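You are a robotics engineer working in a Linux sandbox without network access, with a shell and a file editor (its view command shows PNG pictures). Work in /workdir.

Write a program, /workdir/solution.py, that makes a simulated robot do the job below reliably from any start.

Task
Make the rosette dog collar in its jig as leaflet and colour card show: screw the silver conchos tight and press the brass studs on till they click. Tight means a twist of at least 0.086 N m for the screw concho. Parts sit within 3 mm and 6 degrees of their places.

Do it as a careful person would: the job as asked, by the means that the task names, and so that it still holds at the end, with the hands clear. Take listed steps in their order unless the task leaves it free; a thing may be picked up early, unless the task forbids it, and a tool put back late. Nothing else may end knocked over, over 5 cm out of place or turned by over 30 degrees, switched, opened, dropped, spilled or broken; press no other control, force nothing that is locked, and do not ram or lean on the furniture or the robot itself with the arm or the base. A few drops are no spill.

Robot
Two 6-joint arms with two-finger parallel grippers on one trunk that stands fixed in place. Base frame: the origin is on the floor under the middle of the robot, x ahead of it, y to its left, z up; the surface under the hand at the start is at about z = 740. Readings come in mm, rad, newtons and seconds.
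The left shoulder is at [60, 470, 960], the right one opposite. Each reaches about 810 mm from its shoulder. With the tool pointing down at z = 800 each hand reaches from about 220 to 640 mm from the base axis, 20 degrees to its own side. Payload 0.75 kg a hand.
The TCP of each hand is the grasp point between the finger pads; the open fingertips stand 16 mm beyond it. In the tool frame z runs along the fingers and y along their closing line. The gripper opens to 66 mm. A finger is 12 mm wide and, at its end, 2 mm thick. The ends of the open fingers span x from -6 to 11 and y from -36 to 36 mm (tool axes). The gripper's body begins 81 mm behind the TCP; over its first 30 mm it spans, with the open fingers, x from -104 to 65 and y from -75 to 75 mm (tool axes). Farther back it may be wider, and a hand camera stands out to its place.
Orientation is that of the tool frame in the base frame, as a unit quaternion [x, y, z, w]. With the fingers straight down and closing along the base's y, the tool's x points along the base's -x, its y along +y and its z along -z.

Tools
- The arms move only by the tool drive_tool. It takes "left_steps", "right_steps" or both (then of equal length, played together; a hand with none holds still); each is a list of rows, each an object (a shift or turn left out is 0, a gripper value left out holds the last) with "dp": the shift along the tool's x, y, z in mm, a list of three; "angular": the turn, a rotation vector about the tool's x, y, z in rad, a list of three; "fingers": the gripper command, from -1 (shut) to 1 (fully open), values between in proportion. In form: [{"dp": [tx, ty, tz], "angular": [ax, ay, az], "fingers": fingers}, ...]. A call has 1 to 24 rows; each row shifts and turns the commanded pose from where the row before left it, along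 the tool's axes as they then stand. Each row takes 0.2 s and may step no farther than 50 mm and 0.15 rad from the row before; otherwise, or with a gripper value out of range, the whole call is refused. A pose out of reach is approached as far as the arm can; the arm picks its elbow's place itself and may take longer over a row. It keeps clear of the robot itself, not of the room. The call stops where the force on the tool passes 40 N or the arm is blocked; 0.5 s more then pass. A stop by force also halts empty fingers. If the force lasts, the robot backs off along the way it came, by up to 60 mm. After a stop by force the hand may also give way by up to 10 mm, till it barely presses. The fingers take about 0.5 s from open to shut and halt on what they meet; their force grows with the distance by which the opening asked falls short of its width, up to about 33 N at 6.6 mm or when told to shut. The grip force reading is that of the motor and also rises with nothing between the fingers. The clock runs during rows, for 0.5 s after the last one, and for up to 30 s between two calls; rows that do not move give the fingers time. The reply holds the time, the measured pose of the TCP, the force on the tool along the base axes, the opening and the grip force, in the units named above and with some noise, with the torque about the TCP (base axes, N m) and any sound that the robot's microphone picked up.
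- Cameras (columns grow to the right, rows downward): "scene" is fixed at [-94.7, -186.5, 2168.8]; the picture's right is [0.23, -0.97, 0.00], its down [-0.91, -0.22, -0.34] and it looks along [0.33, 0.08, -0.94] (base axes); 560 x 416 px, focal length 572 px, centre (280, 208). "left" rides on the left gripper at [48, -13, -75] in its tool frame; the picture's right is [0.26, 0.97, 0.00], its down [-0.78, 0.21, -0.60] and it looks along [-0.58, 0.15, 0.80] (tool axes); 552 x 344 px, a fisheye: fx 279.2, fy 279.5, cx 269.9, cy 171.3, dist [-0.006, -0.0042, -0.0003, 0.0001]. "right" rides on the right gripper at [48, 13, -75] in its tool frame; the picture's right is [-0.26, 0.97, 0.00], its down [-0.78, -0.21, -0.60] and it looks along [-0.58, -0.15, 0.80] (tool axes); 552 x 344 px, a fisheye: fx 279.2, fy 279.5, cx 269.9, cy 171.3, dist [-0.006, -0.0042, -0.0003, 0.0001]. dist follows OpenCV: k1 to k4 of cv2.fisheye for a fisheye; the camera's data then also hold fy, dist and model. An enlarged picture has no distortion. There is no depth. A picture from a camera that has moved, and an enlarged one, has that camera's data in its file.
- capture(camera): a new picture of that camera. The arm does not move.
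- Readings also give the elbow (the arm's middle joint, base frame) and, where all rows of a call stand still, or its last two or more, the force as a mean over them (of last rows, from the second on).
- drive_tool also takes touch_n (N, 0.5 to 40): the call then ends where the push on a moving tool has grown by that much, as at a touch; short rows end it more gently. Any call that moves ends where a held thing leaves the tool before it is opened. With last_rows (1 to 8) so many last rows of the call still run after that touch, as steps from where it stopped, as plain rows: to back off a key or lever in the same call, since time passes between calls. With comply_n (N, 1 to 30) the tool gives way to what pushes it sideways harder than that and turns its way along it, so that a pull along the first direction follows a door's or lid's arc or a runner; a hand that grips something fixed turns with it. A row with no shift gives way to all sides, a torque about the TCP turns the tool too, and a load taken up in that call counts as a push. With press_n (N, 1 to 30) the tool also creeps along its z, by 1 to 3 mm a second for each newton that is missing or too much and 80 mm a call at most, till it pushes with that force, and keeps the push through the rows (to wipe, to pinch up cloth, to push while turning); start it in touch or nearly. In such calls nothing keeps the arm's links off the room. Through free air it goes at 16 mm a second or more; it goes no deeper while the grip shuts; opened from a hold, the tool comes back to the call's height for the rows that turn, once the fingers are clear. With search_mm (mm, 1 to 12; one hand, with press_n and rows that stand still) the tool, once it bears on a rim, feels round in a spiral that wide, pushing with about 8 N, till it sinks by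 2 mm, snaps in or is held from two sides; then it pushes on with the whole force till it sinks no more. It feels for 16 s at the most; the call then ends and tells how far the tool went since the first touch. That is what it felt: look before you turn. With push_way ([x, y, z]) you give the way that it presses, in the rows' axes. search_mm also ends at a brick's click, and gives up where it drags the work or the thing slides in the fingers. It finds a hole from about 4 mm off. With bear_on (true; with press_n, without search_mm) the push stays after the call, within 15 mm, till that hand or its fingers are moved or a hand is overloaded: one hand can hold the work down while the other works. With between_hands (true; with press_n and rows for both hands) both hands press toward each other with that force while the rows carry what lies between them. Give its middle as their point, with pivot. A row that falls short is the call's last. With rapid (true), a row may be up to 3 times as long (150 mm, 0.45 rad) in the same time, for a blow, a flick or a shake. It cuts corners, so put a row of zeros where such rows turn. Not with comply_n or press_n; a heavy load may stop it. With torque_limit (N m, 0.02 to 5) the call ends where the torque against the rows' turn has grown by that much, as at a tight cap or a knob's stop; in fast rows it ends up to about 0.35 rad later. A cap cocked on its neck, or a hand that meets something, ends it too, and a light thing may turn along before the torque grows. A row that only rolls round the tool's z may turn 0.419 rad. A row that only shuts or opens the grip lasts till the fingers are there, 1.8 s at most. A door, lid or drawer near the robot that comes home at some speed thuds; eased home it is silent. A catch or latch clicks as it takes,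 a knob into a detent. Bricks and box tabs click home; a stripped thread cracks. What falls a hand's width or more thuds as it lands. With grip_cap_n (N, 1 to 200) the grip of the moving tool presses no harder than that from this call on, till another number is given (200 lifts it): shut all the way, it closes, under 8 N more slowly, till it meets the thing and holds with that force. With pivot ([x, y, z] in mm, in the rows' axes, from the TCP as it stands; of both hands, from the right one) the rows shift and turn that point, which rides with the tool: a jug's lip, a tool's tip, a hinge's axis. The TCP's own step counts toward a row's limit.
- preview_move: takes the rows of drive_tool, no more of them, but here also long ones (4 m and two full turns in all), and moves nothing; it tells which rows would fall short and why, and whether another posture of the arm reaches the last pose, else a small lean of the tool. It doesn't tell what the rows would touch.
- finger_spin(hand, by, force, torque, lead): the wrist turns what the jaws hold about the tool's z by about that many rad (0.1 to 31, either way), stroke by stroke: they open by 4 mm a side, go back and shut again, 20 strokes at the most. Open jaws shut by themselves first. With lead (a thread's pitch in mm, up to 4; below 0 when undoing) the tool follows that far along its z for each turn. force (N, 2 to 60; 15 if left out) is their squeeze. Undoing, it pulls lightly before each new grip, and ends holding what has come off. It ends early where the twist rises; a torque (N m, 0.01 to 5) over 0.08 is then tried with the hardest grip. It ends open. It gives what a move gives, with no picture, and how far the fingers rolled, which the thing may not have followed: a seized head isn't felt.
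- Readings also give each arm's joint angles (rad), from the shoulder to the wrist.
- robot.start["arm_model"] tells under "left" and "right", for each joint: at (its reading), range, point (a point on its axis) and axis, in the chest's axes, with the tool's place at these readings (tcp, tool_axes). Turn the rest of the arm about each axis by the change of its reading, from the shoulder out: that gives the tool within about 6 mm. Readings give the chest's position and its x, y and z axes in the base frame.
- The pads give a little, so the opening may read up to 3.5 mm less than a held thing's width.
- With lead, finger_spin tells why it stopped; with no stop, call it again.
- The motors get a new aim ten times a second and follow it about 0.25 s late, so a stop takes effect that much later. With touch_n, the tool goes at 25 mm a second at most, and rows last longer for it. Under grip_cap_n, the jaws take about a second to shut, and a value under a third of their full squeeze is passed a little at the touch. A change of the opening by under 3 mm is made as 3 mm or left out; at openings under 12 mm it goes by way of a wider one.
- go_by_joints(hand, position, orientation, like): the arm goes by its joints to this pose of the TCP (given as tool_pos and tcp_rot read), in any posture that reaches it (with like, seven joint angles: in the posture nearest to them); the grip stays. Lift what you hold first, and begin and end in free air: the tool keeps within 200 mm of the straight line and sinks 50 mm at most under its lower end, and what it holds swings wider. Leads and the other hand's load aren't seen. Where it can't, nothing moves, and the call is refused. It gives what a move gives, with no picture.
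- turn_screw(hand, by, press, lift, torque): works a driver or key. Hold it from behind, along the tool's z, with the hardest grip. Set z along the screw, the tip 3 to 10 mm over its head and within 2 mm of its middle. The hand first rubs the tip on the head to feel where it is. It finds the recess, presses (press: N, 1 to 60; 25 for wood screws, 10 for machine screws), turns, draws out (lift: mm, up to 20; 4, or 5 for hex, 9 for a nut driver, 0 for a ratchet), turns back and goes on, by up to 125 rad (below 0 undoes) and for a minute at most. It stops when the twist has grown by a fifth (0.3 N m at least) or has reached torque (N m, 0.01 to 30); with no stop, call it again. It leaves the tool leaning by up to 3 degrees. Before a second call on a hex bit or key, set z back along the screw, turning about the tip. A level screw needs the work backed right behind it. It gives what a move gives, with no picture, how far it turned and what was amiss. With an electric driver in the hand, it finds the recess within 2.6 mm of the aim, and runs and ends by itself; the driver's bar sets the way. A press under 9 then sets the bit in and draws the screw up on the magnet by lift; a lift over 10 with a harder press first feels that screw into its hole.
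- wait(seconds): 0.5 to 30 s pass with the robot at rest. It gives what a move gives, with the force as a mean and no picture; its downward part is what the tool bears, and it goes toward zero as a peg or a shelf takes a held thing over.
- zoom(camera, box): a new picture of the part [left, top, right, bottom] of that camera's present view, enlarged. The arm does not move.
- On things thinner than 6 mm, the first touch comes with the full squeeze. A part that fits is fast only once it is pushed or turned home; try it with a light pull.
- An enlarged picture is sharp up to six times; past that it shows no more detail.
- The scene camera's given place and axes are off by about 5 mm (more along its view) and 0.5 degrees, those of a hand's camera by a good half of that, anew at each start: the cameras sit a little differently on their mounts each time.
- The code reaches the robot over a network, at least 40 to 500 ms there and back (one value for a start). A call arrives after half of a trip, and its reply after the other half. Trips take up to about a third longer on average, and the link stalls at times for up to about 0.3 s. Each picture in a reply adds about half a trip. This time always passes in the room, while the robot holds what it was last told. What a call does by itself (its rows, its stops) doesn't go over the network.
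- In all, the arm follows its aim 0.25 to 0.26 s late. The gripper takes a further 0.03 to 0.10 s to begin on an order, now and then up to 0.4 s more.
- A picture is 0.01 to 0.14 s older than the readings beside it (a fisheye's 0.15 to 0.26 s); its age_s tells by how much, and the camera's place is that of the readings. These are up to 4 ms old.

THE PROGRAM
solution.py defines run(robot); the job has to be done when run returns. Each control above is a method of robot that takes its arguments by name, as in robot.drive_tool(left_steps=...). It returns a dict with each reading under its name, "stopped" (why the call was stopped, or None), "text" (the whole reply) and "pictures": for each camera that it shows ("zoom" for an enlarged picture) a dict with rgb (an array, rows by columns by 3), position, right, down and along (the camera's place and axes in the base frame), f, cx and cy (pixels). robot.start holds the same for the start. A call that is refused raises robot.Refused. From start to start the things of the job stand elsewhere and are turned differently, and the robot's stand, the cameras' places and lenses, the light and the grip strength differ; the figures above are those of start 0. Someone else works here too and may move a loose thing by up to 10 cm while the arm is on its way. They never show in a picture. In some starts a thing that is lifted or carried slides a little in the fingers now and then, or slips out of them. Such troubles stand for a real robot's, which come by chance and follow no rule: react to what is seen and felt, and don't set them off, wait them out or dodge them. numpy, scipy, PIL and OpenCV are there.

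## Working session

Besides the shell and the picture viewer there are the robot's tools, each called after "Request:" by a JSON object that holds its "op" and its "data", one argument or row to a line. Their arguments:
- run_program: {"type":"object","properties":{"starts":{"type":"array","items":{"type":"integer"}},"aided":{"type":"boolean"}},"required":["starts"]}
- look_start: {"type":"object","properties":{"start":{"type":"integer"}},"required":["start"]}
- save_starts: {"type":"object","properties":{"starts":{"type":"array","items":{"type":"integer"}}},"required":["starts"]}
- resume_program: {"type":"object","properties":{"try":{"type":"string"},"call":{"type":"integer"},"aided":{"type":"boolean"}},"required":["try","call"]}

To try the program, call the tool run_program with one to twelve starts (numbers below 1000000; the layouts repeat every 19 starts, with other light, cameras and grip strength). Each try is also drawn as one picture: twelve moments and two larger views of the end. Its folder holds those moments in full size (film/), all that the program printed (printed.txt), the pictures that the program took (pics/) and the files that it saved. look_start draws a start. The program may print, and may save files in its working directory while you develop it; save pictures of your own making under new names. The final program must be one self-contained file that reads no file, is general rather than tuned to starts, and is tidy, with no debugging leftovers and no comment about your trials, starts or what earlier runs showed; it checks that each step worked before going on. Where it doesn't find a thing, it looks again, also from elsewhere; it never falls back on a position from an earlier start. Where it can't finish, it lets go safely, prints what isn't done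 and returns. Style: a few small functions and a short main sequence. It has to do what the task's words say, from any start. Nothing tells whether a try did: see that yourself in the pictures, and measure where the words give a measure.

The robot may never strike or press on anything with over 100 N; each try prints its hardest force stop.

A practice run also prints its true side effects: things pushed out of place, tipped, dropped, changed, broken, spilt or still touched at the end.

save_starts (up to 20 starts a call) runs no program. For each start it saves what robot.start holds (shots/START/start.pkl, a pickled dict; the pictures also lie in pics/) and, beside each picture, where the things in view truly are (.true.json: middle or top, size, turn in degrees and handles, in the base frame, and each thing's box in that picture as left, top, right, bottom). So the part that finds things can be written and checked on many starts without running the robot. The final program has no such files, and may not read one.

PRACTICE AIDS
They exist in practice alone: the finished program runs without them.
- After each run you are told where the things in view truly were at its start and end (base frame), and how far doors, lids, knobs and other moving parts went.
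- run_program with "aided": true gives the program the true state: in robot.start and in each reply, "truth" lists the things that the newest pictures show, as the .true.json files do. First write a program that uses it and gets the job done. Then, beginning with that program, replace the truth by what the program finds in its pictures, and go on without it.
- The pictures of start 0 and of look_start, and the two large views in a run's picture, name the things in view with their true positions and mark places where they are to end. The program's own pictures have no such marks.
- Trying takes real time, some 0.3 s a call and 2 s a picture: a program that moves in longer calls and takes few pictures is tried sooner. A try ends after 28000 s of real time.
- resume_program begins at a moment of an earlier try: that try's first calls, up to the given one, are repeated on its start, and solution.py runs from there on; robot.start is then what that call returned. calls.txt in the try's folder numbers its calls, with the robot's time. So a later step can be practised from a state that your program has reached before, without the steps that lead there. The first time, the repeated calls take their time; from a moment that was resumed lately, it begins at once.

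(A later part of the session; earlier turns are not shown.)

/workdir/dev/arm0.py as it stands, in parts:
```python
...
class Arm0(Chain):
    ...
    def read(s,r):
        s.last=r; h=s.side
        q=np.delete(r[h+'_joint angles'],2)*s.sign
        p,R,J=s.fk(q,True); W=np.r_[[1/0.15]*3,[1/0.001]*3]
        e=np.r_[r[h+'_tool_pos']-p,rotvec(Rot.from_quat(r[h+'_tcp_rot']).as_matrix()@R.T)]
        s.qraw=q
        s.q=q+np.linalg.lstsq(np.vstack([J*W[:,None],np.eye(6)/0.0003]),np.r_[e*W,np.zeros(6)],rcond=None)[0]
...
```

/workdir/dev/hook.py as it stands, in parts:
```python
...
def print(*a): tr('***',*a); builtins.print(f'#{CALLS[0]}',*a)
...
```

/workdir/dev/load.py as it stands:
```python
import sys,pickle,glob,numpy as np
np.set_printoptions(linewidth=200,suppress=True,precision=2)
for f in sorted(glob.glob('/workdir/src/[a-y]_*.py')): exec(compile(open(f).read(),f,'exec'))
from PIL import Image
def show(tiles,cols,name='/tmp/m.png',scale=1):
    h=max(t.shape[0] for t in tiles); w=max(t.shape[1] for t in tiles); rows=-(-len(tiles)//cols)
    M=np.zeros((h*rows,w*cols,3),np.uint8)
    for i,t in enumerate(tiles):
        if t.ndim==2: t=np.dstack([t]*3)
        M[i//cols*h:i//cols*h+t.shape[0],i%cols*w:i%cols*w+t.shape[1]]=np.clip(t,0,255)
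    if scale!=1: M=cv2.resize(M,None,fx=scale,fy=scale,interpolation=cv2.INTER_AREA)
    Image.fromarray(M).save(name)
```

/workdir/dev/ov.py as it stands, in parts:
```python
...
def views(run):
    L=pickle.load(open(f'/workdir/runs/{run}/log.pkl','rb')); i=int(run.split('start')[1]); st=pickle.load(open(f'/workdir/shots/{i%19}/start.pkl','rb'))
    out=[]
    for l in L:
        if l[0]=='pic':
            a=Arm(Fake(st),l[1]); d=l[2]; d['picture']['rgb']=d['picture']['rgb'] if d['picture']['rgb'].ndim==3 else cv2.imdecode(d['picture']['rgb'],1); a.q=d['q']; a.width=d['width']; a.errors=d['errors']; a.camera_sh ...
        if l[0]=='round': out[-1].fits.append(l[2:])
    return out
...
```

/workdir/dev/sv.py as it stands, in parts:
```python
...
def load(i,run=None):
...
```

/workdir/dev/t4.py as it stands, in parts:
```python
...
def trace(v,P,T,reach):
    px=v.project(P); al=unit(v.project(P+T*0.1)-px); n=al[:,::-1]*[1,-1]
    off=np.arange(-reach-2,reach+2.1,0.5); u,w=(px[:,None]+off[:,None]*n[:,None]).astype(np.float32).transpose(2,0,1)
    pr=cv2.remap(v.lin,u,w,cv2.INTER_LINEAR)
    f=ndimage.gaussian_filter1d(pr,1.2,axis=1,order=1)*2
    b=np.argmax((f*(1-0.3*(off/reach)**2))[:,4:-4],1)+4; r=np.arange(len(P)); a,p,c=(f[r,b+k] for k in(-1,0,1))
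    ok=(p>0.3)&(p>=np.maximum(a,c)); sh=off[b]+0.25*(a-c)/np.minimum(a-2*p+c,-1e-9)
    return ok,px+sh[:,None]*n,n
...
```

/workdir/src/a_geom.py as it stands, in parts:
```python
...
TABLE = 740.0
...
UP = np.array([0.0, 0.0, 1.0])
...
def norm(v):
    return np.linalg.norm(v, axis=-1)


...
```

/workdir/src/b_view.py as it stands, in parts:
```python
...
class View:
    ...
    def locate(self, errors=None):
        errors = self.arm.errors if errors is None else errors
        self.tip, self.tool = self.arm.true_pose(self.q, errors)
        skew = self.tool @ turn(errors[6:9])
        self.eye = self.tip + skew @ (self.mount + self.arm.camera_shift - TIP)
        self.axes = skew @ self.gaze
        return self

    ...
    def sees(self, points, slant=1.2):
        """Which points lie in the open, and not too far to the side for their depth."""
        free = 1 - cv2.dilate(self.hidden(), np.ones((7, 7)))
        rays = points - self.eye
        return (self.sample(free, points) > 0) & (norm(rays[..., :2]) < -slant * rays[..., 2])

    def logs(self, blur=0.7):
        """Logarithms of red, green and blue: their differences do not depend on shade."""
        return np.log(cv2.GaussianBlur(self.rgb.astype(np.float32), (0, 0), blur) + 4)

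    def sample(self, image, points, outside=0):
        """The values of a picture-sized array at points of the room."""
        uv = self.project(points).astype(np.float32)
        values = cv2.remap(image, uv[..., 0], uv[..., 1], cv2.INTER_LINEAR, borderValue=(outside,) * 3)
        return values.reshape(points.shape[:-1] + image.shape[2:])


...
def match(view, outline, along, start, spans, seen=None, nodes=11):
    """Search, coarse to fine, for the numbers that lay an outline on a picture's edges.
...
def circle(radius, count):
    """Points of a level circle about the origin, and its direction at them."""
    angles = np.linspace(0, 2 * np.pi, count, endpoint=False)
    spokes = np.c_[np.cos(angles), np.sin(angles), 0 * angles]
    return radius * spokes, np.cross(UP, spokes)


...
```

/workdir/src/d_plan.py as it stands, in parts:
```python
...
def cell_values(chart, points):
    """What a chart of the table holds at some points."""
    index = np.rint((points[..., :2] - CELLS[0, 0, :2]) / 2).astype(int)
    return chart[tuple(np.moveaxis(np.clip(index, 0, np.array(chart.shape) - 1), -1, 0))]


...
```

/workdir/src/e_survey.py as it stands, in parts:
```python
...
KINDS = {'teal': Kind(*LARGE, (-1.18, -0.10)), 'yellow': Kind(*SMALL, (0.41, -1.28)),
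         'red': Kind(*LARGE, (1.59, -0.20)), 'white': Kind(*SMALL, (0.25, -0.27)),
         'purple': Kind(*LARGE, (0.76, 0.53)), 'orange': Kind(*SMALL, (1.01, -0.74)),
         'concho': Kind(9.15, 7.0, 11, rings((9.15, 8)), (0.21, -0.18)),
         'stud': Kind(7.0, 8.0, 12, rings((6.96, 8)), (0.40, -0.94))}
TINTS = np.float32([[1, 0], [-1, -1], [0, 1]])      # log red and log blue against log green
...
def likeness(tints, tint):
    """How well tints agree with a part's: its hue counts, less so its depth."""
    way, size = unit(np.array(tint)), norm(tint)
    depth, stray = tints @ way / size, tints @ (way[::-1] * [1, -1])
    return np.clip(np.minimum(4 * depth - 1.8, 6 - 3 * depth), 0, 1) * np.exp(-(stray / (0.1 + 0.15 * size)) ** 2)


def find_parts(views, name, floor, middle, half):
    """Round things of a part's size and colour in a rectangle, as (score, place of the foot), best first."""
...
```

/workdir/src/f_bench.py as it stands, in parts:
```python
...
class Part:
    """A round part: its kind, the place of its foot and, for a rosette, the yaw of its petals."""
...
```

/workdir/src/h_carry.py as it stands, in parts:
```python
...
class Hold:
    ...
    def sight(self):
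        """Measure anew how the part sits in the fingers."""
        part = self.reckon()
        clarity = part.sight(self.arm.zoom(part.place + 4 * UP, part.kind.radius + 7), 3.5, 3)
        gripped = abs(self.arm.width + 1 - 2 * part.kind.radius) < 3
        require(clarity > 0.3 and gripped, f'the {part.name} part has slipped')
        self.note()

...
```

```bash
cd /workdir; cat > dev/t70.py <<'E'
exec(open('/workdir/dev/ov.py').read().split("if __name__")[0])
import gzip
V=views('060_start119'); P=np.array([586,-403,740.])
st=pickle.load(gzip.open('runs/060_start119/state1094.pkl'))
print('tall',cell_values(st['bench']['tall'],P),[p for p in st['parts'] if p[0]=='concho'])
for v in V:
    if v.fisheye and (v.call>1094 or v.call<60) and norm((v.eye-P)[:2])<200:
        v.arm.table_tint=[w for w in V if w.arm.side==v.arm.side][-1].arm.table_tint
        v.arm.errors=[w for w in V if w.arm.side==v.arm.side][-1].arm.errors; v.locate()
        r=find_parts([v],'concho',TABLE,P[:2],(40,40))
        p=Part('concho',r[0][1] if r else P); c=p.sight(v,4,0.1)
        t=(v.sample(v.logs(),(p.place+7*UP+circle(5.5,12)[0])[None])@TINTS-v.arm.table_tint)[0]
        print(v.call,v.arm.side,v.eye.round(),v.sees(P[None,None])[0],[(round(float(s),2),p[:2].round().tolist()) for s,p in r[:2]],'c %.2f'%c,t.mean(0).round(2),likeness(t,KINDS['concho'].tint).mean().round(2))
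E
python3 dev/t70.py; grep -n "COLLAR" runs/060_start119/trace.txt; grep -n "=====" runs/060_start119/trace.txt | cut -c1-80
```

```text
tall 740.0 [('concho', array([ 581.32, -402.5 ,  740.  ]), np.float64(0.10584718076079118), None)]
38 right [ 492. -288.  967.] [ True] [(0.05, [581.0, -403.0])] c 0.28 [ 0.17 -0.14] 1.0
42 right [ 516. -212.  962.] [False] [] c 0.00 [ 0.21 -0.16] 0.97
46 right [ 515. -230.  915.] [ True] [(0.06, [581.0, -399.0])] c 0.35 [ 0.18 -0.14] 1.0
52 right [ 403. -444. 1036.] [ True] [(0.06, [580.0, -404.0])] c 0.30 [ 0.18 -0.16] 1.0
54 right [ 533. -402. 1037.] [ True] [(0.14, [581.0, -403.0])] c 0.39 [ 0.19 -0.16] 1.0
1097 right [ 567. -406.  909.] [ True] [(0.12, [581.0, -403.0])] c 0.33 [ 0.18 -0.15] 1.0
1099 right [ 574. -350.  919.] [False] [] c 0.00 [ 0.18 -0.12] 0.84
1101 right [ 572. -486.  920.] [ True] [(0.11, [578.0, -407.0])] c 0.43 [ 0.19 -0.16] 0.99
1103 right [ 432. -347.  921.] [False] [] c 0.00 [ 0.17 -0.13] 0.99
1105 right [ 431. -488.  920.] [ True] [(0.05, [580.0, -406.0])] c 0.30 [ 0.18 -0.14] 1.0
1108 right [ 571. -207.  921.] [ True] [(0.09, [580.0, -398.0])] c 0.33 [ 0.18 -0.15] 1.0
1134 right [ 527. -411.  959.] [ True] [(0.11, [581.0, -403.0])] c 0.32 [ 0.18 -0.15] 1.0
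1136 right [ 527. -271.  960.] [ True] [(0.1, [581.0, -400.0])] c 0.36 [ 0.18 -0.15] 1.0
1138 right [ 387. -412.  960.] [ True] [] c 0.09 [ 0.17 -0.13] 1.0
1168 right [ 568. -423.  944.] [ True] [(0.21, [581.0, -403.0])] c 0.45 [ 0.19 -0.16] 1.0
1170 right [ 565. -407.  908.] [ True] [(0.12, [581.0, -403.0])] c 0.33 [ 0.18 -0.15] 0.99
1174 right [ 600. -419.  919.] [ True] [(0.2, [582.0, -402.0])] c 0.44 [ 0.18 -0.15] 1.0
1179 right [ 567. -407.  909.] [ True] [(0.12, [581.0, -403.0])] c 0.33 [ 0.18 -0.15] 0.99
1181 right [ 589. -385.  951.] [ True] [(0.22, [581.0, -403.0])] c 0.50 [ 0.19 -0.16] 0.99
1183 right [ 566. -406.  909.] [ True] [(0.13, [581.0, -403.0])] c 0.34 [ 0.18 -0.15] 0.99
1185 right [ 538. -404.  943.] [ True] [(0.1, [580.0, -403.0])] c 0.30 [ 0.18 -0.16] 0.99
1187 right [ 539. -264.  944.] [ True] [(0.09, [581.0, -400.0])] c 0.34 [ 0.18 -0.14] 1.0
1189 right [ 399. -405.  943.] [False] [] c 0.01 [ 0.15 -0.13] 0.9
1219 right [ 546. -465.  919.] [ True] [] c 0.29 [ 0.18 -0.15] 1.0
1221 right [ 548. -325.  921.] [ True] [(0.19, [581.0, -402.0])] c 0.43 [ 0.19 -0.16] 1.0
1223 right [ 564. -406.  909.] [ True] [(0.13, [581.0, -404.0])] c 0.33 [ 0.18 -0.15] 1.0
153:#441 COLLAR off by [0. 0. 0.] 2.6
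477:#748 COLLAR off by [0. 0. 0.] 2.6
1:#0 ===== survey of the bench t 0 cpu 0
2:#54 ===== look at the collar t 154 cpu 37
5:#66 ===== face strap t 226 cpu 39
21:#97 ===== large teal rosette t 272 cpu 49
35:#135 ===== large red rosette t 344 cpu 55
49:#173 ===== large purple rosette t 407 cpu 61
70:#238 ===== small yellow rosette t 540 cpu 72
85:#275 ===== small white rosette t 617 cpu 78
100:#308 ===== small orange rosette t 677 cpu 85
121:#367 ===== concho on post 3 t 791 cpu 95
455:#696 ===== concho on post 5 t 1491 cpu 198
839:#1094 ===== concho on post 7 t 2355 cpu 304
848:#1223 ===== clearing the hands t 2705 cpu 344
```

```bash
cd /workdir; awk -F'[# ]' '$2>=690 && $2<=1094' runs/060_start119/trace.txt | grep -v petals | grep -v "d \[ *-\?0\. *-\?0\. *-\?0\.\]" | cut -c1-110 | awk 'NR<26 || /STRAIGHT|level|\*\*\*|!!/ || NR%5==0' | head -70
```

```text
#690 sight concho zoom [581.5   52.47 769.27] d [ 0.27 -0.12  0.24] yaw 16.9 c 0.95
#693 sight concho zoom [581.11  52.29 768.71] d [-0.4  -0.18 -0.56] yaw 16.9 c 0.91
#696 sight concho zoom [581.03  52.61 769.03] d [-0.08  0.31  0.32] yaw 15.0 c 0.96
#696 ===== concho on post 5 t 1491 cpu 198
#702 sight concho fish [ 636.18 -457.99  739.88] d [-0.14 -0.49 -0.12] yaw 0.0 c 0.53
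#707 sight red zoom [581.77 -30.7  755.85] d [ 0.44 -0.5  -4.15] yaw 25.0 c 0.90
#707 level 4 right h 6 l 42 [ 0.44 -0.5  -4.15]
#707 post [582.13 -30.77 769.25] d [ 0.37 -0.07  0.  ] c 0.61
#712 sight concho fish [ 636.33 -457.82  739.85] d [ 0.15  0.17 -0.15] yaw 0.0 c 0.54
#715 sight concho zoom [ 636.03 -458.39  735.5 ] d [-0.3  -0.57 -4.35] yaw 15.0 c 0.83
#716 settle right 1 calls [-0.5   0.76  0.36] 0.2 deg q2 1.36
#717 lower by 3.4 in 1 [0.38 0.62 0.73]
#725 sight concho zoom [582.36 -30.73 780.  ] d [-0.74 -0.13  0.25] yaw 13.1 c 0.70
#731 settle right 6 calls [-0.31 -1.35 -2.37] 0.4 deg q2 0.87
#735 lower by 5.1 in 4 [ 1.48 -0.06  3.3 ]
#737 sight concho zoom [585.49 -31.94 772.44] d [ 0.64 -0.19  1.38] yaw 16.9 c 0.59
#737 caught True
#744 sight red zoom [586.43 -30.34 757.98] d [ 5.11 -0.13 -2.02] yaw 25.0 c 0.61
#744 level 4 right h 3 l 42 [ 5.11 -0.13 -2.02]
#744 sight concho zoom [584.63 -30.57 771.35] d [-1.81 -0.23  2.47] yaw 9.4 c 0.90
#744 sight concho zoom [584.59 -30.58 771.53] d [-0.04 -0.    0.18] yaw 7.5 c 0.91
#748 sight red zoom [587.02 -30.52 757.26] d [ 5.7  -0.32 -2.74] yaw 25.0 c 0.54
#748 level 4 right h 36 l 42 [ 5.7  -0.32 -2.74]
#748 sight concho zoom [585.33 -30.77 770.82] d [-1.69 -0.24  2.65] yaw 7.5 c 0.91
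#748 COLLAR off by [0. 0. 0.] 2.6
#757 sight concho zoom [583.69 -31.73 771.97] d [ 0.01 -0.    0.  ] yaw 9.4 c 0.79
#760 STRAIGHTEN red -3.6
#764 lower by 4.2 in 2 [0.3  0.86 0.59]
#777 sight concho zoom [584.03 -31.51 771.71] d [-0.   -0.02  0.13] yaw 16.9 c 0.80
#789 STRAIGHTEN white 3.5
#803 sight concho zoom [583.22 -30.79 770.9 ] d [-1.03  0.1  -0.75] yaw 7.5 c 0.83
#812 sight concho zoom [583.8  -31.16 771.22] d [-0.01 -0.01  0.06] yaw 5.6 c 0.86
#812 STRAIGHTEN white 3.7
#823 sight concho zoom [582.77 -30.92 770.97] d [-1.03  0.24 -0.25] yaw 16.9 c 0.82
#823 STRAIGHTEN red 3.8
#830 STRAIGHTEN white -3.8
#833 settle right 2 calls [0.11 0.27 0.22] 0.3 deg q2 1.12
#838 STRAIGHTEN white 4.0
#845 STRAIGHTEN white 3.5
#859 sight concho zoom [583.24 -30.84 770.48] d [ 0.45  0.08 -0.  ] yaw 5.6 c 0.82
#865 STRAIGHTEN white 3.4
#869 lower by 3.8 in 2 [ 0.36 -0.09  0.35]
#882 sight concho zoom [583.62 -31.3  770.17] d [ 0.86  0.17 -0.43] yaw 5.6 c 0.82
#891 sight concho zoom [584.91 -31.07 770.61] d [ 0.01 -0.    0.  ] yaw 5.6 c 0.80
#900 sight concho zoom [583.23 -31.21 770.39] d [-0.02 -0.01  0.06] yaw 18.8 c 0.82
#900 STRAIGHTEN red 4.0
#911 sight concho zoom [583.98 -30.94 770.14] d [ 0.75  0.27 -0.25] yaw 13.1 c 0.78
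#920 sight concho zoom [583.29 -30.95 770.  ] d [-0.01 -0.01  0.  ] yaw 7.5 c 0.81
#923 STRAIGHTEN white 3.6
#930 STRAIGHTEN white 3.6
#945 sight concho zoom [584.28 -30.98 769.51] d [ 0.6  -0.11 -0.18] yaw 0.0 c 0.81
#951 STRAIGHTEN white 3.4
#955 lower by 4.2 in 2 [-0.58  0.07 -0.26]
#971 sight concho zoom [583.51 -31.21 769.86] d [-0.02  0.    0.55] yaw 16.9 c 0.79
#983 sight concho zoom [582.71 -30.61 768.55] d [-0.66  0.67 -0.24] yaw 5.6 c 0.79
#983 STRAIGHTEN white 3.6
#994 settle right 3 calls [ 0.12 -0.2   1.25] 0.3 deg q2 1.11
#1006 sight concho zoom [582.1  -30.96 768.49] d [-1.63  0.31 -0.31] yaw 16.9 c 0.82
#1006 STRAIGHTEN red 3.7
#1017 sight concho zoom [583.22 -31.93 768.55] d [ 1.12 -0.97  0.06] yaw 9.4 c 0.83
#1026 sight concho zoom [582.98 -31.17 768.31] d [ 0.14  0.29 -0.11] yaw 3.7 c 0.82
#1038 sight concho zoom [582.37 -31.22 768.1 ] d [-0.57  0.09  0.24] yaw 13.1 c 0.85
#1044 STRAIGHTEN white 3.7
#1058 sight concho zoom [584.29 -30.77 767.9 ] d [ 0.5  -0.   -0.18] yaw 1.9 c 0.78
#1067 STRAIGHTEN white 3.9
#1082 sight concho zoom [583.43 -31.48 767.59] d [-0.42 -0.48 -0.13] yaw 1.9 c 0.79
#1094 ===== concho on post 7 t 2355 cpu 304
```

```bash
cd /workdir; cat runs/060_start123/printed.txt | cut -c1-140; awk -F'[# ]' '$2>=1535 && $2<=1600' runs/060_start123/trace.txt | cut -c1-140
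```

```text
#1587 stud on post 6: the stud part does not show on post 6
#1703 stud on post 9: no hand reaches a stud part
#1728 stud on post 9: the stud part has moved
#1741 stud on post 9: the stud part has moved
#1755 stud on post 9: the stud part has moved
#1768 stud on post 9: the stud part has moved
#1781 stud on post 9: the stud part has moved
#1794 stud on post 9: the stud part has moved
#1807 stud on post 9: the stud part has moved
#1812 Not done: stud on post 9, check of the collar in its jig
#1812 t 4121 cpu 456
#1536 lower by 2.9 in 2 [ 1.12 -0.31  0.47]
#1538 settle left 2 calls [ 0.05  0.74 -0.28] 0.3 deg q2 1.06
#1540 lower by 3.2 in 2 [ 1.12 -0.8   0.32]
#1541 !!  ['heard: snap']
#1541 bear 6 [579.27  63.68 769.86] [11.2, -9.8, 10.0]
#1542 ===== stud on post 6 t 3587 cpu 406
#1548 sight stud fish [ 382.24 -134.95  740.05] d [0.4  0.35 0.05] yaw 0.0 c 0.91
#1551 level 5 right h 63 l 42 [ 1.28 -0.   -1.2 ]
#1551 post [579.5  -22.66 763.2 ] d [ 0.82 -0.81  0.  ] c 0.83
#1554 sight stud fish [ 382.62 -134.8   739.86] d [ 0.39  0.16 -0.14] yaw 0.0 c 0.91
#1557 sight stud zoom [ 383.05 -134.42  739.38] d [ 0.43  0.38 -0.48] yaw 0.0 c 0.97
#1559 settle right 2 calls [-1.09 -0.01  0.67] 0.1 deg q2 1.62
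#1561 lower by 3.7 in 2 [ 0.13 -0.34 -0.02]
#1567 sight stud zoom [579.26 -21.91 769.3 ] d [0.6  0.68 0.05] yaw 0.0 c 0.54
#1571 settle right 4 calls [ 0.59 -1.23  0.32] 0.2 deg q2 1.01
#1576 lower by 8.8 in 5 [1.15 0.54 2.99]
#1576 thread end [ 1.15  0.54 -3.01]
#1577 bear 6 [579.2  -23.75 762.44] [0.9, 2.1, 10.9]
#1578 bear 10 [578.98 -23.78 762.34] [7.8, 5.9, 13.0]
#1579 bear 14 [578.6  -24.22 762.14] [4.6, 3.3, 17.0]
#1580 bear 18 [578.4  -24.57 761.94] [7.7, 5.3, 21.1]
#1587 level 5 right h 63 l 42 [ 1.03 -0.   -1.2 ]
#1587 sight stud zoom [582.53 -20.41 765.89] d [4.1  1.44 5.19] yaw 0.0 c 0.21
#1587 sight stud zoom [582.75 -21.83 763.66] d [ 0.23 -1.42 -2.23] yaw 0.0 c 0.24
#1587 post [579.26 -22.75 764.4 ] d [ 0.83 -0.9   0.  ] c 0.82
#1587 *** stud on post 6: the stud part does not show on post 6
#1589 sight stud fish [432.16 -80.11 739.85] d [ 0.05  0.06 -0.15] yaw 0.0 c 0.92
#1592 level 5 right h 63 l 42 [ 1.12  0.01 -1.5 ]
#1592 post [579.28 -22.69 762.9 ] d [ 0.77 -0.86  0.  ] c 0.85
#1595 sight stud fish [432.33 -80.44 739.85] d [ 0.17 -0.33 -0.15] yaw 0.0 c 0.92
#1598 sight stud zoom [432.73 -80.09 738.98] d [ 0.4   0.35 -0.86] yaw 0.0 c 0.97
#1599 settle right 1 calls [ 0.56  0.67 -0.55] 0.2 deg q2 1.47
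#1600 lower by 2.4 in 1 [-0.04 -0.2  -1.33]
```

```bash
cd /workdir; cat > dev/t71.py <<'E'
# in-hand stud clarity at hover against the outcome
import glob,re,sys
rows=[]
for d in sorted(sum([glob.glob('runs/%s_*'%r) for r in sys.argv[1:]],[])):
    L=open(d+'/trace.txt').read().split('\n')
    for i,l in enumerate(L):
        m=re.match(r'#(\d+) sight stud zoom \[(.*?)\] d \[(.*?)\].* c ([\d.]+)',l)
        if m and i+3<len(L) and 'settle' in L[i+1] and float(m[2].split()[2])>755 and any('thread end' in x for x in L[i+2:i+9]) and 'level' not in L[i-1] and 'sight stud zoom' not in L[i-1]:
            nxt=[]
            for x in L[i+1:]:
                if '=====' in x or '***' in x: nxt.append(x); break
                nxt.append(x)
            te=[x for x in nxt if 'thread end' in x][0]; te=te[te.index('['):]
            dome=any('level' in x for x in nxt)
            later=[re.search(r'c ([\d.]+)',x)[1] for x in nxt if 'sight stud' in x][1:2]
            rows.append((float(m[4]),d[5:],m[1],m[3],te,'dome' if dome else 'direct',later,nxt[-1][-50:] if '***' in nxt[-1] else ''))
rows.sort(); print(len(rows))
import numpy as np; print(np.percentile([r[0] for r in rows],[1,5,10,25,50,75]))
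for r in rows[:22]: print(*r)
print('--- troubles')
for r in rows[22:]:
    if r[-1] or (r[-2] and float(r[-2][0])<0.8): print(*r)
E
python3 dev/t71.py 054 055 057 060; python3 dev/ov.py 060_start123 1557,1567,1587,1728 800
```

```text
236
[0.3535 0.43   0.45   0.48   0.52   0.56  ]
0.34 060_start112 1241 -0.59 -0.65  0.03 [ 0.88 -1.25 -2.84] direct [] 
0.35 057_start102 1378  1.99  0.1  -0.72 [ 1.2   0.62 -3.16] direct [] 
0.35 060_start112 1202 -0.23 -0.12  0.73 [ 0.85 -0.83 -1.32] direct [] 
0.36 057_start102 1474 2.33 0.48 1.82 [ 1.29  0.56 -1.73] direct [] 
0.37 057_start102 1413 2.24 0.57 1.06 [ 0.83  0.65 -2.76] direct [] 
0.37 060_start115 1340 -0.12  0.12  0.09 [ 0.94  0.61 -2.34] direct [] 
0.4 057_start111 1403  0.   -0.91 -0.37 [ 1.03  0.2  -3.72] direct [] 
0.41 060_start116 1422 -0.1  -0.14  0.02 [ 1.62 -0.89 -3.05] direct [] 
0.42 054_start88 559 -0.32 -0.91  0.19 [ 0.83 -1.13 -2.57] dome ['0.91'] 
0.42 055_start90 298  0.28 -0.79  1.46 [ 0.85  0.81 -2.36] dome ['0.93'] 
0.42 057_start111 1364 -0.38 -0.18  0.45 [ 0.69  0.42 -3.64] direct [] 
0.43 054_start88 427  0.09 -0.09  0.14 [ 0.77  0.62 -1.5 ] dome ['0.92'] 
0.43 054_start90 266 -0.04  0.09  0.03 [ 1.66  0.9  -1.26] dome ['0.93']  stop); the commanded pose is now the measured one
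0.43 054_start90 435 -0.04 -0.14 -0.21 [ 0.86  0.48 -2.95] dome ['0.93']  stud on post 8: the stud on post 8 does not click
0.43 054_start90 550  0.27 -0.52 -0.07 [ 1.1   0.15 -2.88] dome ['0.93']  stud on post 9: the stud on post 9 does not click
0.43 055_start88 145 -0.1   0.1   0.56 [ 1.9  -0.69 -1.37] dome ['0.92'] 
0.43 055_start90 259 -0.15 -0.96 -0.15 [ 0.88  1.09 -2.83] dome ['0.92'] 
0.44 054_start88 381 -0.35  0.11  0.07 [ 1.44 -0.85 -2.02] dome ['0.92'] 
0.44 055_start90 355 0.95 0.39 0.45 [ 0.92  0.65 -2.99] dome ['0.93'] #408 *** t 801 cpu 82
0.44 060_start116 1354  0.09  0.11 -0.42 [ 0.86 -0.68 -3.19] direct [] 
0.45 054_start92 109  0.29  0.26 -1.04 [ 0.98  0.2  -3.11] dome ['0.91'] 
0.45 054_start97 358 1.64 0.62 0.44 [ 0.84  0.96 -3.28] dome ['0.92'] 
--- troubles
0.46 057_start100 1402 -0.32 -0.3  -0.34 [ 0.86 -0.73 -2.75] dome ['0.57'] e tool; the commanded pose is now the measured one
0.47 054_start64 219 -0.48  0.19 -0.15 [ 0.8  -0.68 -3.18] dome ['0.93']  stud on post 4: the stud on post 4 does not click
0.47 054_start64 323  1.2  -0.11 -0.03 [ 0.93  1.03 -3.66] dome ['0.92']  stud on post 8: the stud on post 8 does not click
0.47 054_start64 414 0.69 0.46 0.86 [ 0.59  1.2  -3.47] dome ['0.93']  stud on post 9: the stud on post 9 does not click
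0.47 055_start64 410 1.25 0.6  1.33 [ 1.13  0.76 -2.4 ] dome ['0.92'] #467 *** t 880 cpu 86
0.48 054_start64 157 -0.43 -0.13  0.15 [ 1.51 -0.49 -2.31] dome ['0.94']  stud on post 2: the stud on post 2 does not click
0.48 054_start97 463 1.45 0.12 1.32 [ 1.54  0.8  -2.58] dome ['0.94'] #494 *** t 1030 cpu 82
0.5 054_start71 110 -0.34  0.06 -0.77 [ 1.04 -1.14 -2.34] dome ['0.93']  stud on post 1: the stud on post 1 does not click
0.5 054_start88 688 -0.22 -0.42  0.14 [ 0.52 -0.02 -3.09] dome ['0.92'] #715 *** t 1856 cpu 118
0.5 054_start97 400  1.34 -0.6   0.02 [ 1.17  0.62 -2.95] dome ['0.93']  stud on post 8: the stud on post 8 does not click
0.5 055_start97 330  0.73 -0.03 -0.21 [ 1.15  1.02 -3.56] dome ['0.94'] #358 *** t 816 cpu 78
0.5 057_start107 1482  0.3  -1.23 -0.63 [ 1.48 -1.2  -2.59] dome ['0.64'] 
0.51 054_start71 221  0.15 -0.52  0.74 [ 0.29  0.52 -3.24] dome ['0.93']  stud on post 4: the stud on post 4 does not click
0.51 054_start88 613 -1.03 -0.46 -1.2  [ 0.7   0.49 -4.65] dome ['0.92']  stud on post 8: the stud on post 8 does not click
0.52 055_start88 440 -0.12 -0.66  0.23 [ 0.6   0.56 -2.17] dome ['0.92'] #466 *** t 1140 cpu 89
0.52 055_start95 399  1.05  0.26 -0.95 [ 1.11  0.48 -2.11] dome ['0.91'] #429 *** t 909 cpu 81
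0.53 054_start95 423  0.38 -0.35  1.06 [ 0.86  0.38 -2.12] dome ['0.69']  stud on post 9: the stud on post 9 does not click
0.54 060_start123 1567 0.6  0.68 0.05 [ 1.15  0.54 -3.01] dome ['0.24'] d on post 6: the stud part does not show on post 6
0.56 054_start94 264 0.32 0.04 1.35 [ 1.88  1.36 -2.17] dome ['0.92']  stud on post 6: the stud on post 6 does not click
0.56 060_start121 1323 -0.15 -0.31  0.03 [ 1.57 -1.27  0.47] direct [] ** stud on post 4: the part does not find its post
0.57 054_start71 405 -0.44  0.41  0.58 [ 0.59  0.25 -3.63] dome ['0.93'] #432 *** t 799 cpu 78
0.57 054_start97 104 -0.51  0.02 -0.5  [ 0.84 -0.4  -2.68] dome ['0.93']  stud on post 1: the stud on post 1 does not click
0.58 054_start97 184 -0.22 -1.03  0.42 [ 1.34 -0.91 -3.43] dome ['0.93']  stud on post 2: the stud on post 2 does not click
0.58 055_start71 347 -0.44  0.62  0.08 [ 0.63 -0.01 -3.42] dome ['0.93'] #373 *** t 722 cpu 79
0.6 054_start71 343 -0.63 -0.09 -0.02 [ 0.99  0.56 -3.19] dome ['0.92']  stud on post 8: the stud on post 8 does not click
0.61 054_start95 172 -0.43 -0.59  0.95 [ 0.9  -0.67 -2.6 ] dome ['0.93']  stud on post 2: the stud on post 2 does not click
0.62 054_start95 238 -0.56 -0.47 -0.46 [ 1.64 -0.37 -2.97] dome ['0.92']  stud on post 4: the stud on post 4 does not click
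0.63 054_start92 340 -1.83 -2.01  0.43 [ 0.31  0.34 -3.57] dome ['0.92'] #369 *** t 700 cpu 75
0.63 054_start94 384 -0.99 -1.18  1.32 [ 0.9   0.73 -1.9 ] dome ['0.91'] #422 *** t 917 cpu 77
0.63 055_start92 357 -1.83 -1.2   1.54 [ 1.17 -0.52 -2.51] dome ['0.92'] #381 *** t 733 cpu 83
0.64 055_start94 350 -1.07 -1.81  1.32 [ 1.27  1.06 -0.72] direct [] ** stud on post 9: the part does not find its post
0.66 055_start94 397 -1.41 -0.63  0.65 [ 1.01  1.01 -2.16] dome ['0.91'] #426 *** t 930 cpu 86
4
```

View /tmp/m.png

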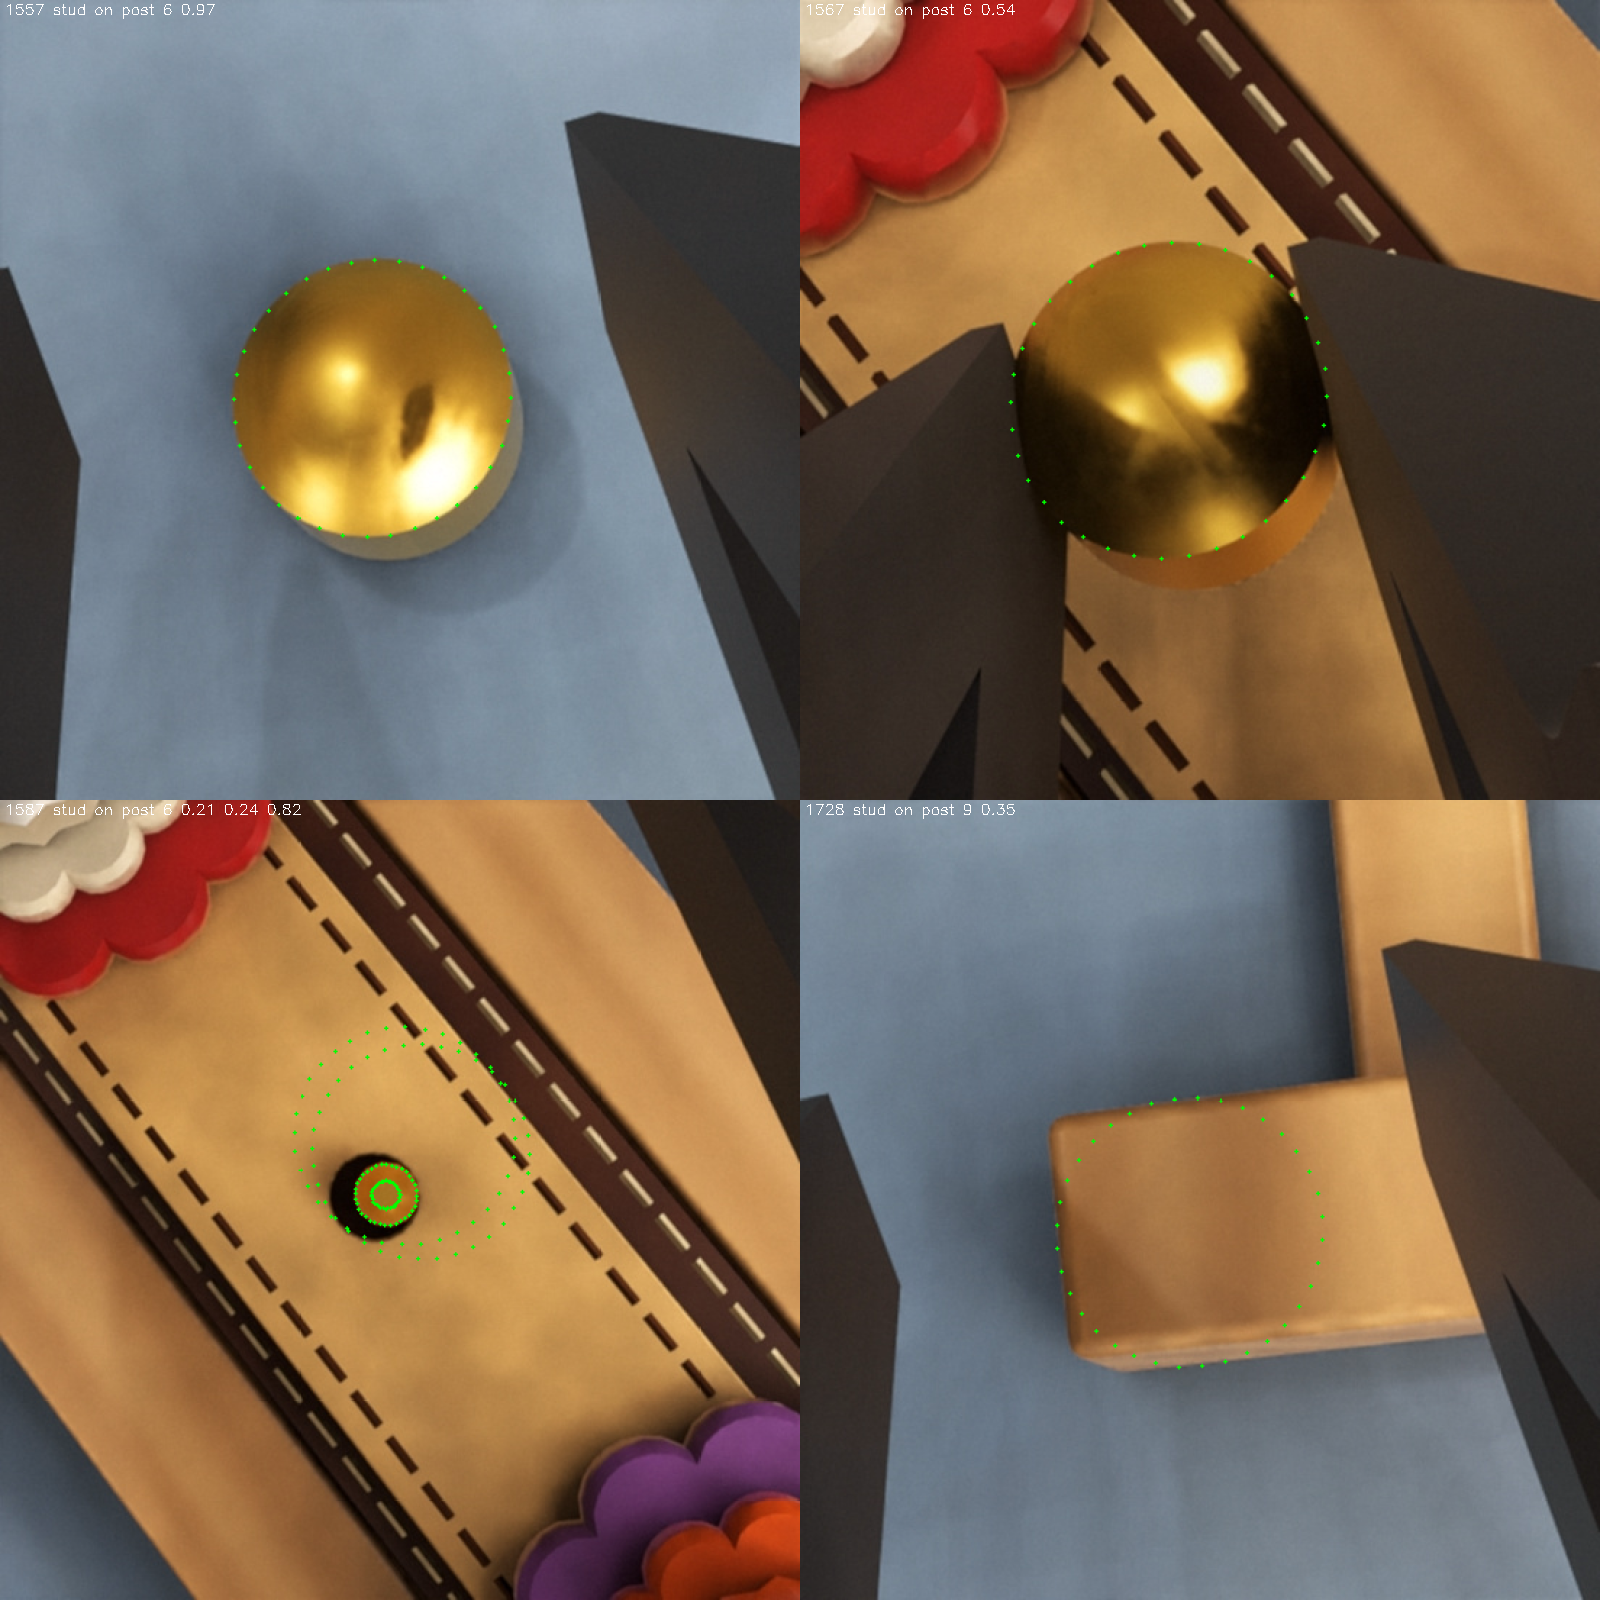

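```bash
cd /workdir; python3 - <<'E'
import pickle,numpy as np
np.set_printoptions(linewidth=200,suppress=True,precision=2)
for run,a,b in(('060_start123',1566,1585),('057_start100',1401,1418),('057_start107',1481,1498)):
  print(run)
  for l in pickle.load(open(f'runs/{run}/log.pkl','rb')):
    if l[0]=='play' and a<=l[2]['call']<=b: d=l[2]; print(d['call'],d['tip'],np.array(d['force']),d['width'],d['squeeze'])
E
cat dev/e35.py dev/e36.py dev/e34.py
```

```text
060_start123
1566 [578.49 -22.91 771.67] [-0.3 -1.3  4.5] 13.0 23.9
1568 [578.26 -23.08 767.96] [-13.2  -9.    4.6] 13.0 23.9
1569 [577.25 -23.08 767.93] [-15.4 -10.4   7.2] 13.0 23.6
1570 [576.89 -23.4  770.2 ] [-15.6 -11.6   3.9] 13.0 23.9
1571 [579.06 -25.43 768.39] [-13.7  -9.7   5.3] 13.0 23.6
1572 [580.21 -24.54 766.68] [-6.6 -5.2  4.8] 13.0 24.2
1573 [578.27 -24.36 763.37] [-4.9 -4.1  4.7] 13.0 24.1
1574 [578.91 -23.78 763.29] [-10.8  -6.9   7.6] 13.0 23.5
1575 [579.32 -23.59 763.13] [-13.5 -10.2   8.3] 12.8 24.1
1576 [579.61 -23.66 762.56] [3.4 1.  9.9] 12.8 23.7
1577 [579.2  -23.75 762.44] [ 0.9  2.1 10.9] 13.0 24.6
1578 [578.98 -23.78 762.34] [ 7.8  5.9 13. ] 12.8 23.4
1579 [578.6  -24.22 762.14] [ 4.6  3.3 17. ] 12.8 23.8
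1580 [578.4  -24.57 761.94] [ 7.7  5.3 21.1] 12.8 24.2
1581 [580.92 -22.05 769.33] [-10.9  -7.    2.2] 13.0 24.2
1582 [582.23 -20.91 772.99] [-12.9  -7.7   0.7] 13.0 24.0
1583 [582.41 -20.47 773.54] [-3.1 -2.6  0.7] 23.0 0.0
1584 [582.1  -19.88 792.93] [10.3  7.8 -7.5] 23.0 0.0
1585 [580.41   7.77 796.83] [-17.1 -13.1   4.1] 52.0 0.0
057_start100
1401 [582.73  12.28 772.35] [-14.5  10.5   5.8] 12.9 33.0
1403 [581.98  12.88 769.5 ] [-15.7  11.8   3.5] 12.9 33.2
1404 [582.38  10.04 767.62] [-15.5  10.9   4.3] 12.9 33.2
1405 [581.07  12.67 766.73] [-14.   11.    4.4] 12.9 33.3
1406 [581.87  13.2  768.73] [-15.3  11.2   4.1] 12.9 33.4
1407 [581.72  12.59 765.3 ] [-14.   10.4   4.9] 12.9 32.9
1408 [582.18  12.45 762.78] [-15.2  11.3   5.8] 12.9 33.2
1409 [582.9   11.13 762.7 ] [-1.4  2.   6.4] 12.9 32.5
1410 [582.83  11.21 762.74] [ 2.6 -1.   7.2] 12.9 33.2
1411 [582.88  11.25 762.52] [10.3 -7.3  7.9] 12.9 33.1
1412 [582.86  11.19 762.46] [ 7.5 -5.  10. ] 12.9 33.2
1413 [582.44  11.28 762.35] [ 16.2 -10.9  11.3] 12.9 33.8
1414 [581.77  11.74 762.15] [ 0.9 -0.4 17.7] 12.9 33.2
1415 [581.37  12.07 762.08] [ 2.  -1.4 18.9] 12.9 33.3
1416 [583.56  10.23 766.1 ] [-13.4   9.6   2.5] 12.9 33.0
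1417 [586.12   9.28 771.04] [-8.1  6.8  1.5] 12.9 33.1
1418 [586.53   8.38 772.1 ] [-6.   4.7  2.2] 22.8 0.0
057_start107
1481 [591.36  21.85 770.49] [ 1.1 -0.6  4.2] 12.9 32.8
1483 [587.52  24.47 763.67] [-12.6   9.5   4.6] 12.9 33.0
1484 [590.02  23.9  763.9 ] [-12.8   8.9   3.9] 12.9 33.4
1485 [587.69  24.48 764.29] [-13.8   9.8   3.7] 12.9 33.0
1486 [589.93  22.15 765.88] [-14.9  11.3   4.1] 12.9 33.4
1487 [590.56  21.41 762.95] [-15.7  11.1   4.4] 12.9 33.3
1488 [590.44  21.66 760.85] [-3.4  2.4  5.2] 12.9 33.2
1489 [591.52  21.3  760.83] [ 2.3 -1.3  3.6] 12.9 33.8
1490 [591.48  21.04 760.69] [-11.2   7.6   7.3] 12.9 33.1
1491 [591.38  21.2  760.58] [-11.1   7.4   9.6] 12.9 33.1
1492 [591.42  20.66 760.34] [-14.7  10.6  12.9] 12.9 33.1
1493 [591.22  20.77 760.26] [-8.9  6.3 15.9] 12.9 33.4
1494 [590.6   21.29 760.45] [-1.5  0.2 17.1] 12.9 32.6
1495 [589.82  21.94 760.43] [-3.9  0.6 21.7] 12.9 33.4
1496 [590.72  20.01 761.66] [ 0.5 -0.9 -0.4] 12.9 33.3
1497 [592.95  17.92 766.62] [-11.8   8.1   0.4] 12.9 32.9
1498 [593.44  17.38 767.3 ] [-11.4   8.3   0.4] 23.0 0.0

rng=np.random.default_rng(); SPOILT=set()
_ss=set_stud
def set_stud(bench,index,puts):
    if index in SPOILT: return _ss(bench,index,puts)
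    SPOILT.add(index)
    hold,top,way=fetch(bench,'stud',index,puts)
    a=rng.uniform(-np.pi,np.pi); r=rng.uniform(1.8,3.0); tr('SPOIL %.0f %.1f'%(np.degrees(a),r))
    top=top+rz(way.heading+a)@[r,0,0]
    with hold:
        hold.hover(top,way); thread(hold.arm,*hold.pose(top,way),6,2,0.8)
    bench.mounted['stud',index]=hold.part
    press(hold.arm,18,2)
    hold.let_go()
def main(robot):
    B=Bench(robot); left=[s for s in STEPS if s[0].startswith(('survey','face','stud'))]
    while left and attempt(B,*left[0]): left.pop(0)
    B.park_all()

rng=np.random.default_rng(); SPOILT=set()
_ss=set_stud
def set_stud(bench,index,puts):
    if index in SPOILT: return _ss(bench,index,puts)
    SPOILT.add(index)
    hold,top,way=fetch(bench,'stud',index,puts)
    a=rng.normal(0,1.0); r=rng.uniform(2.4,4.2); tr('SPOIL %.0f %.1f'%(np.degrees(a),r))
    top=top+rz(way.heading+a)@[r,0,0]
    with hold:
        hold.hover(top,way); hold.arm.lower(*hold.pose(top-6*UP,way))
    bench.mounted['stud',index]=hold.part
    press(hold.arm,18,2)
    hold.let_go()
def main(robot):
    B=Bench(robot); left=[s for s in STEPS if s[0].startswith(('survey','face','stud'))]
    while left and attempt(B,*left[0]): left.pop(0)
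    B.park_all()

def set_stud(bench,index,puts):
    hold,top,way=fetch(bench,'stud',index,puts)
    with hold:
        hold.hover(top,way); thread(hold.arm,*hold.pose(top,way),6,2,0.8)
    bench.mounted['stud',index]=hold.part
    hold.let_go()
_td=touch_down
def touch_down(arm,spot,axes):
    _td(arm,spot,axes); tr('TOUCH',rz(heading_of(axes)).T@(arm.true_pose()[0]-spot))
_pr=press
def press(arm,*a):
    s=_pr(arm,*a); h=heading_of(arm.true_pose()[1]); tr('PRESS',arm.side[0],'%.0f'%np.degrees(h),arm.clicked,rz(h).T@s); return s
def main(robot):
    B=Bench(robot); left=[s for s in STEPS if s[0].startswith(('survey','face','stud'))]
    while left and attempt(B,*left[0]): left.pop(0)
    B.park_all()
```

```bash
cd /workdir; cat > dev/t72.py <<'E'
# how far the hand rises while it takes the load off before opening
import pickle,numpy as np,glob,sys
np.set_printoptions(linewidth=200,suppress=True,precision=1)
for d in sorted(sum([glob.glob('runs/%s_*'%r) for r in sys.argv[1:]],[]),key=lambda d:int(d.split('start')[1])):
    P=[l[2]|dict(side=l[1]) for l in pickle.load(open(d+'/log.pkl','rb')) if l[0]=='play']
    out={'ros':[],'con':[],'stud':[]}; seen=set()
    for i in range(3,len(P)):
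        a,b=P[i-1],P[i]
        if a['side']==b['side'] and a['squeeze']>10 and b['squeeze']<3 and np.allclose(a['aim'],b['aim']) and a['tip'][2]>755:
            t=a['tag']
            if 'stud' in t and P[i-3]['squeeze']>10: out['stud'].append('%s%.0f'%(a['side'][0],b['tip'][2]-P[i-3]['tip'][2]))
            if 'rosette' in t: out['ros'].append('%s%.0f'%(a['side'][0],b['tip'][2]-P[i-2]['tip'][2]))
            if 'concho' in t: out['con'].append('%s%.0f'%(a['side'][0],b['tip'][2]-P[i-2]['tip'][2]))
    print(d[5:],'x %.0f'%P[-30]['tip'][0],*[' '.join(v)+' |' for v in out.values()])
E
python3 dev/t72.py 057 060
```

```text
057_start100 x 365 l1 l2 r-0 l6 l2 r1 | l1 r-0 r-1 | l1 l1 l10 l2 r1 r1 |
057_start101 x 295 l1 l0 r0 l0 l0 r-0 | r0 r0 r1 | l1 l2 r1 r-0 r0 r-0 |
057_start102 x 532 l1 l1 r0 l0 l0 r0 | r1 r0 r1 | l1 l0 l2 r2 r0 r1 |
057_start103 x 675 l1 l1 r-0 l0 l0 r0 | l0 l-0 r0 | l0 l0 l4 r5 r0 r0 |
057_start104 x 401 l1 l-0 r1 l1 l1 r0 | l-0 r1 r0 | l2 l1 l0 r0 r1 r1 |
057_start105 x 466 l1 l-2 r-0 l1 l1 r0 | l-0 r3 r0 | l4 l3 l2 r0 r-0 r-0 |
057_start106 x 293 l0 l0 l-0 l1 l0 l0 | l0 r-0 r-0 | l1 l0 l1 r0 r0 r-0 |
057_start107 x 505 l0 l2 l4 l0 l-0 l0 | l0 l0 r5 | l0 l-1 l1 l7 r6 r2 |
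057_start108 x 365 l2 l-0 l0 l1 l0 l-0 | l0 r3 r1 | l-0 l0 l1 r-0 r-2 r-0 |
057_start109 x 372 l-0 l-0 l2 l1 l0 l0 | l0 r-0 r0 | l0 l0 l-0 r0 r1 r0 |
057_start110 x 347 l0 l1 l0 l1 l0 l1 | l0 r0 r0 | l1 l0 l-0 r-0 r-0 r-0 |
057_start111 x 356 l0 l1 l0 l0 l1 l2 | l-0 r1 r-1 | l0 l0 l1 r0 r1 r1 |
060_start112 x 349 l0 l0 r0 l0 l2 r1 | r1 r1 r1 | l0 l0 r2 r1 r1 r1 |
060_start113 x 297 l1 l1 l1 l1 l1 l1 | r0 r0 r-0 | l1 l0 l1 r1 r0 r0 |
060_start114 x 351 l3 l1 r1 l0 l2 r0 | r0 r0 r1 | l-0 l-0 l1 r2 r2 r1 |
060_start115 x 242 l0 l0 l1 l1 l0 l-0 | r2 r0 r-2 | l0 l1 l0 l0 r2 r1 |
060_start116 x 500 l-0 l0 r0 l0 l0 r2 | l-0 l0 r1 | l0 l0 l-0 r0 r0 r-0 |
060_start117 x 365 l1 l2 r0 l0 l0 r1 | l1 r-0 r0 | l1 l1 r1 r1 r-1 r5 |
060_start118 x 338 l1 l1 l-0 l0 l0 l0 | l-0 r2 r1 | l1 l0 l2 l0 r1 r1 |
060_start119 x 402 l1 l0 r1 l1 l4 r0 | l0 r1 |  |
060_start120 x 292 l0 l1 r0 l1 l1 r1 | r0 r-0 r1 | l1 l1 r0 r-0 r0 r0 |
060_start121 x 342 l1 l0 r0 l0 l0 r1 | r1 r1 r1 | l3 l1 l1 r2 r0 r1 |
060_start122 x 676 l0 l1 r1 l-0 l0 r0 | l0 l2 r1 | l0 l0 l-1 r0 r1 r0 |
060_start123 x 477 l0 l6 r1 l1 l0 r1 | l-1 r-1 r0 | l2 l2 l1 r12 r2 r6 |
```

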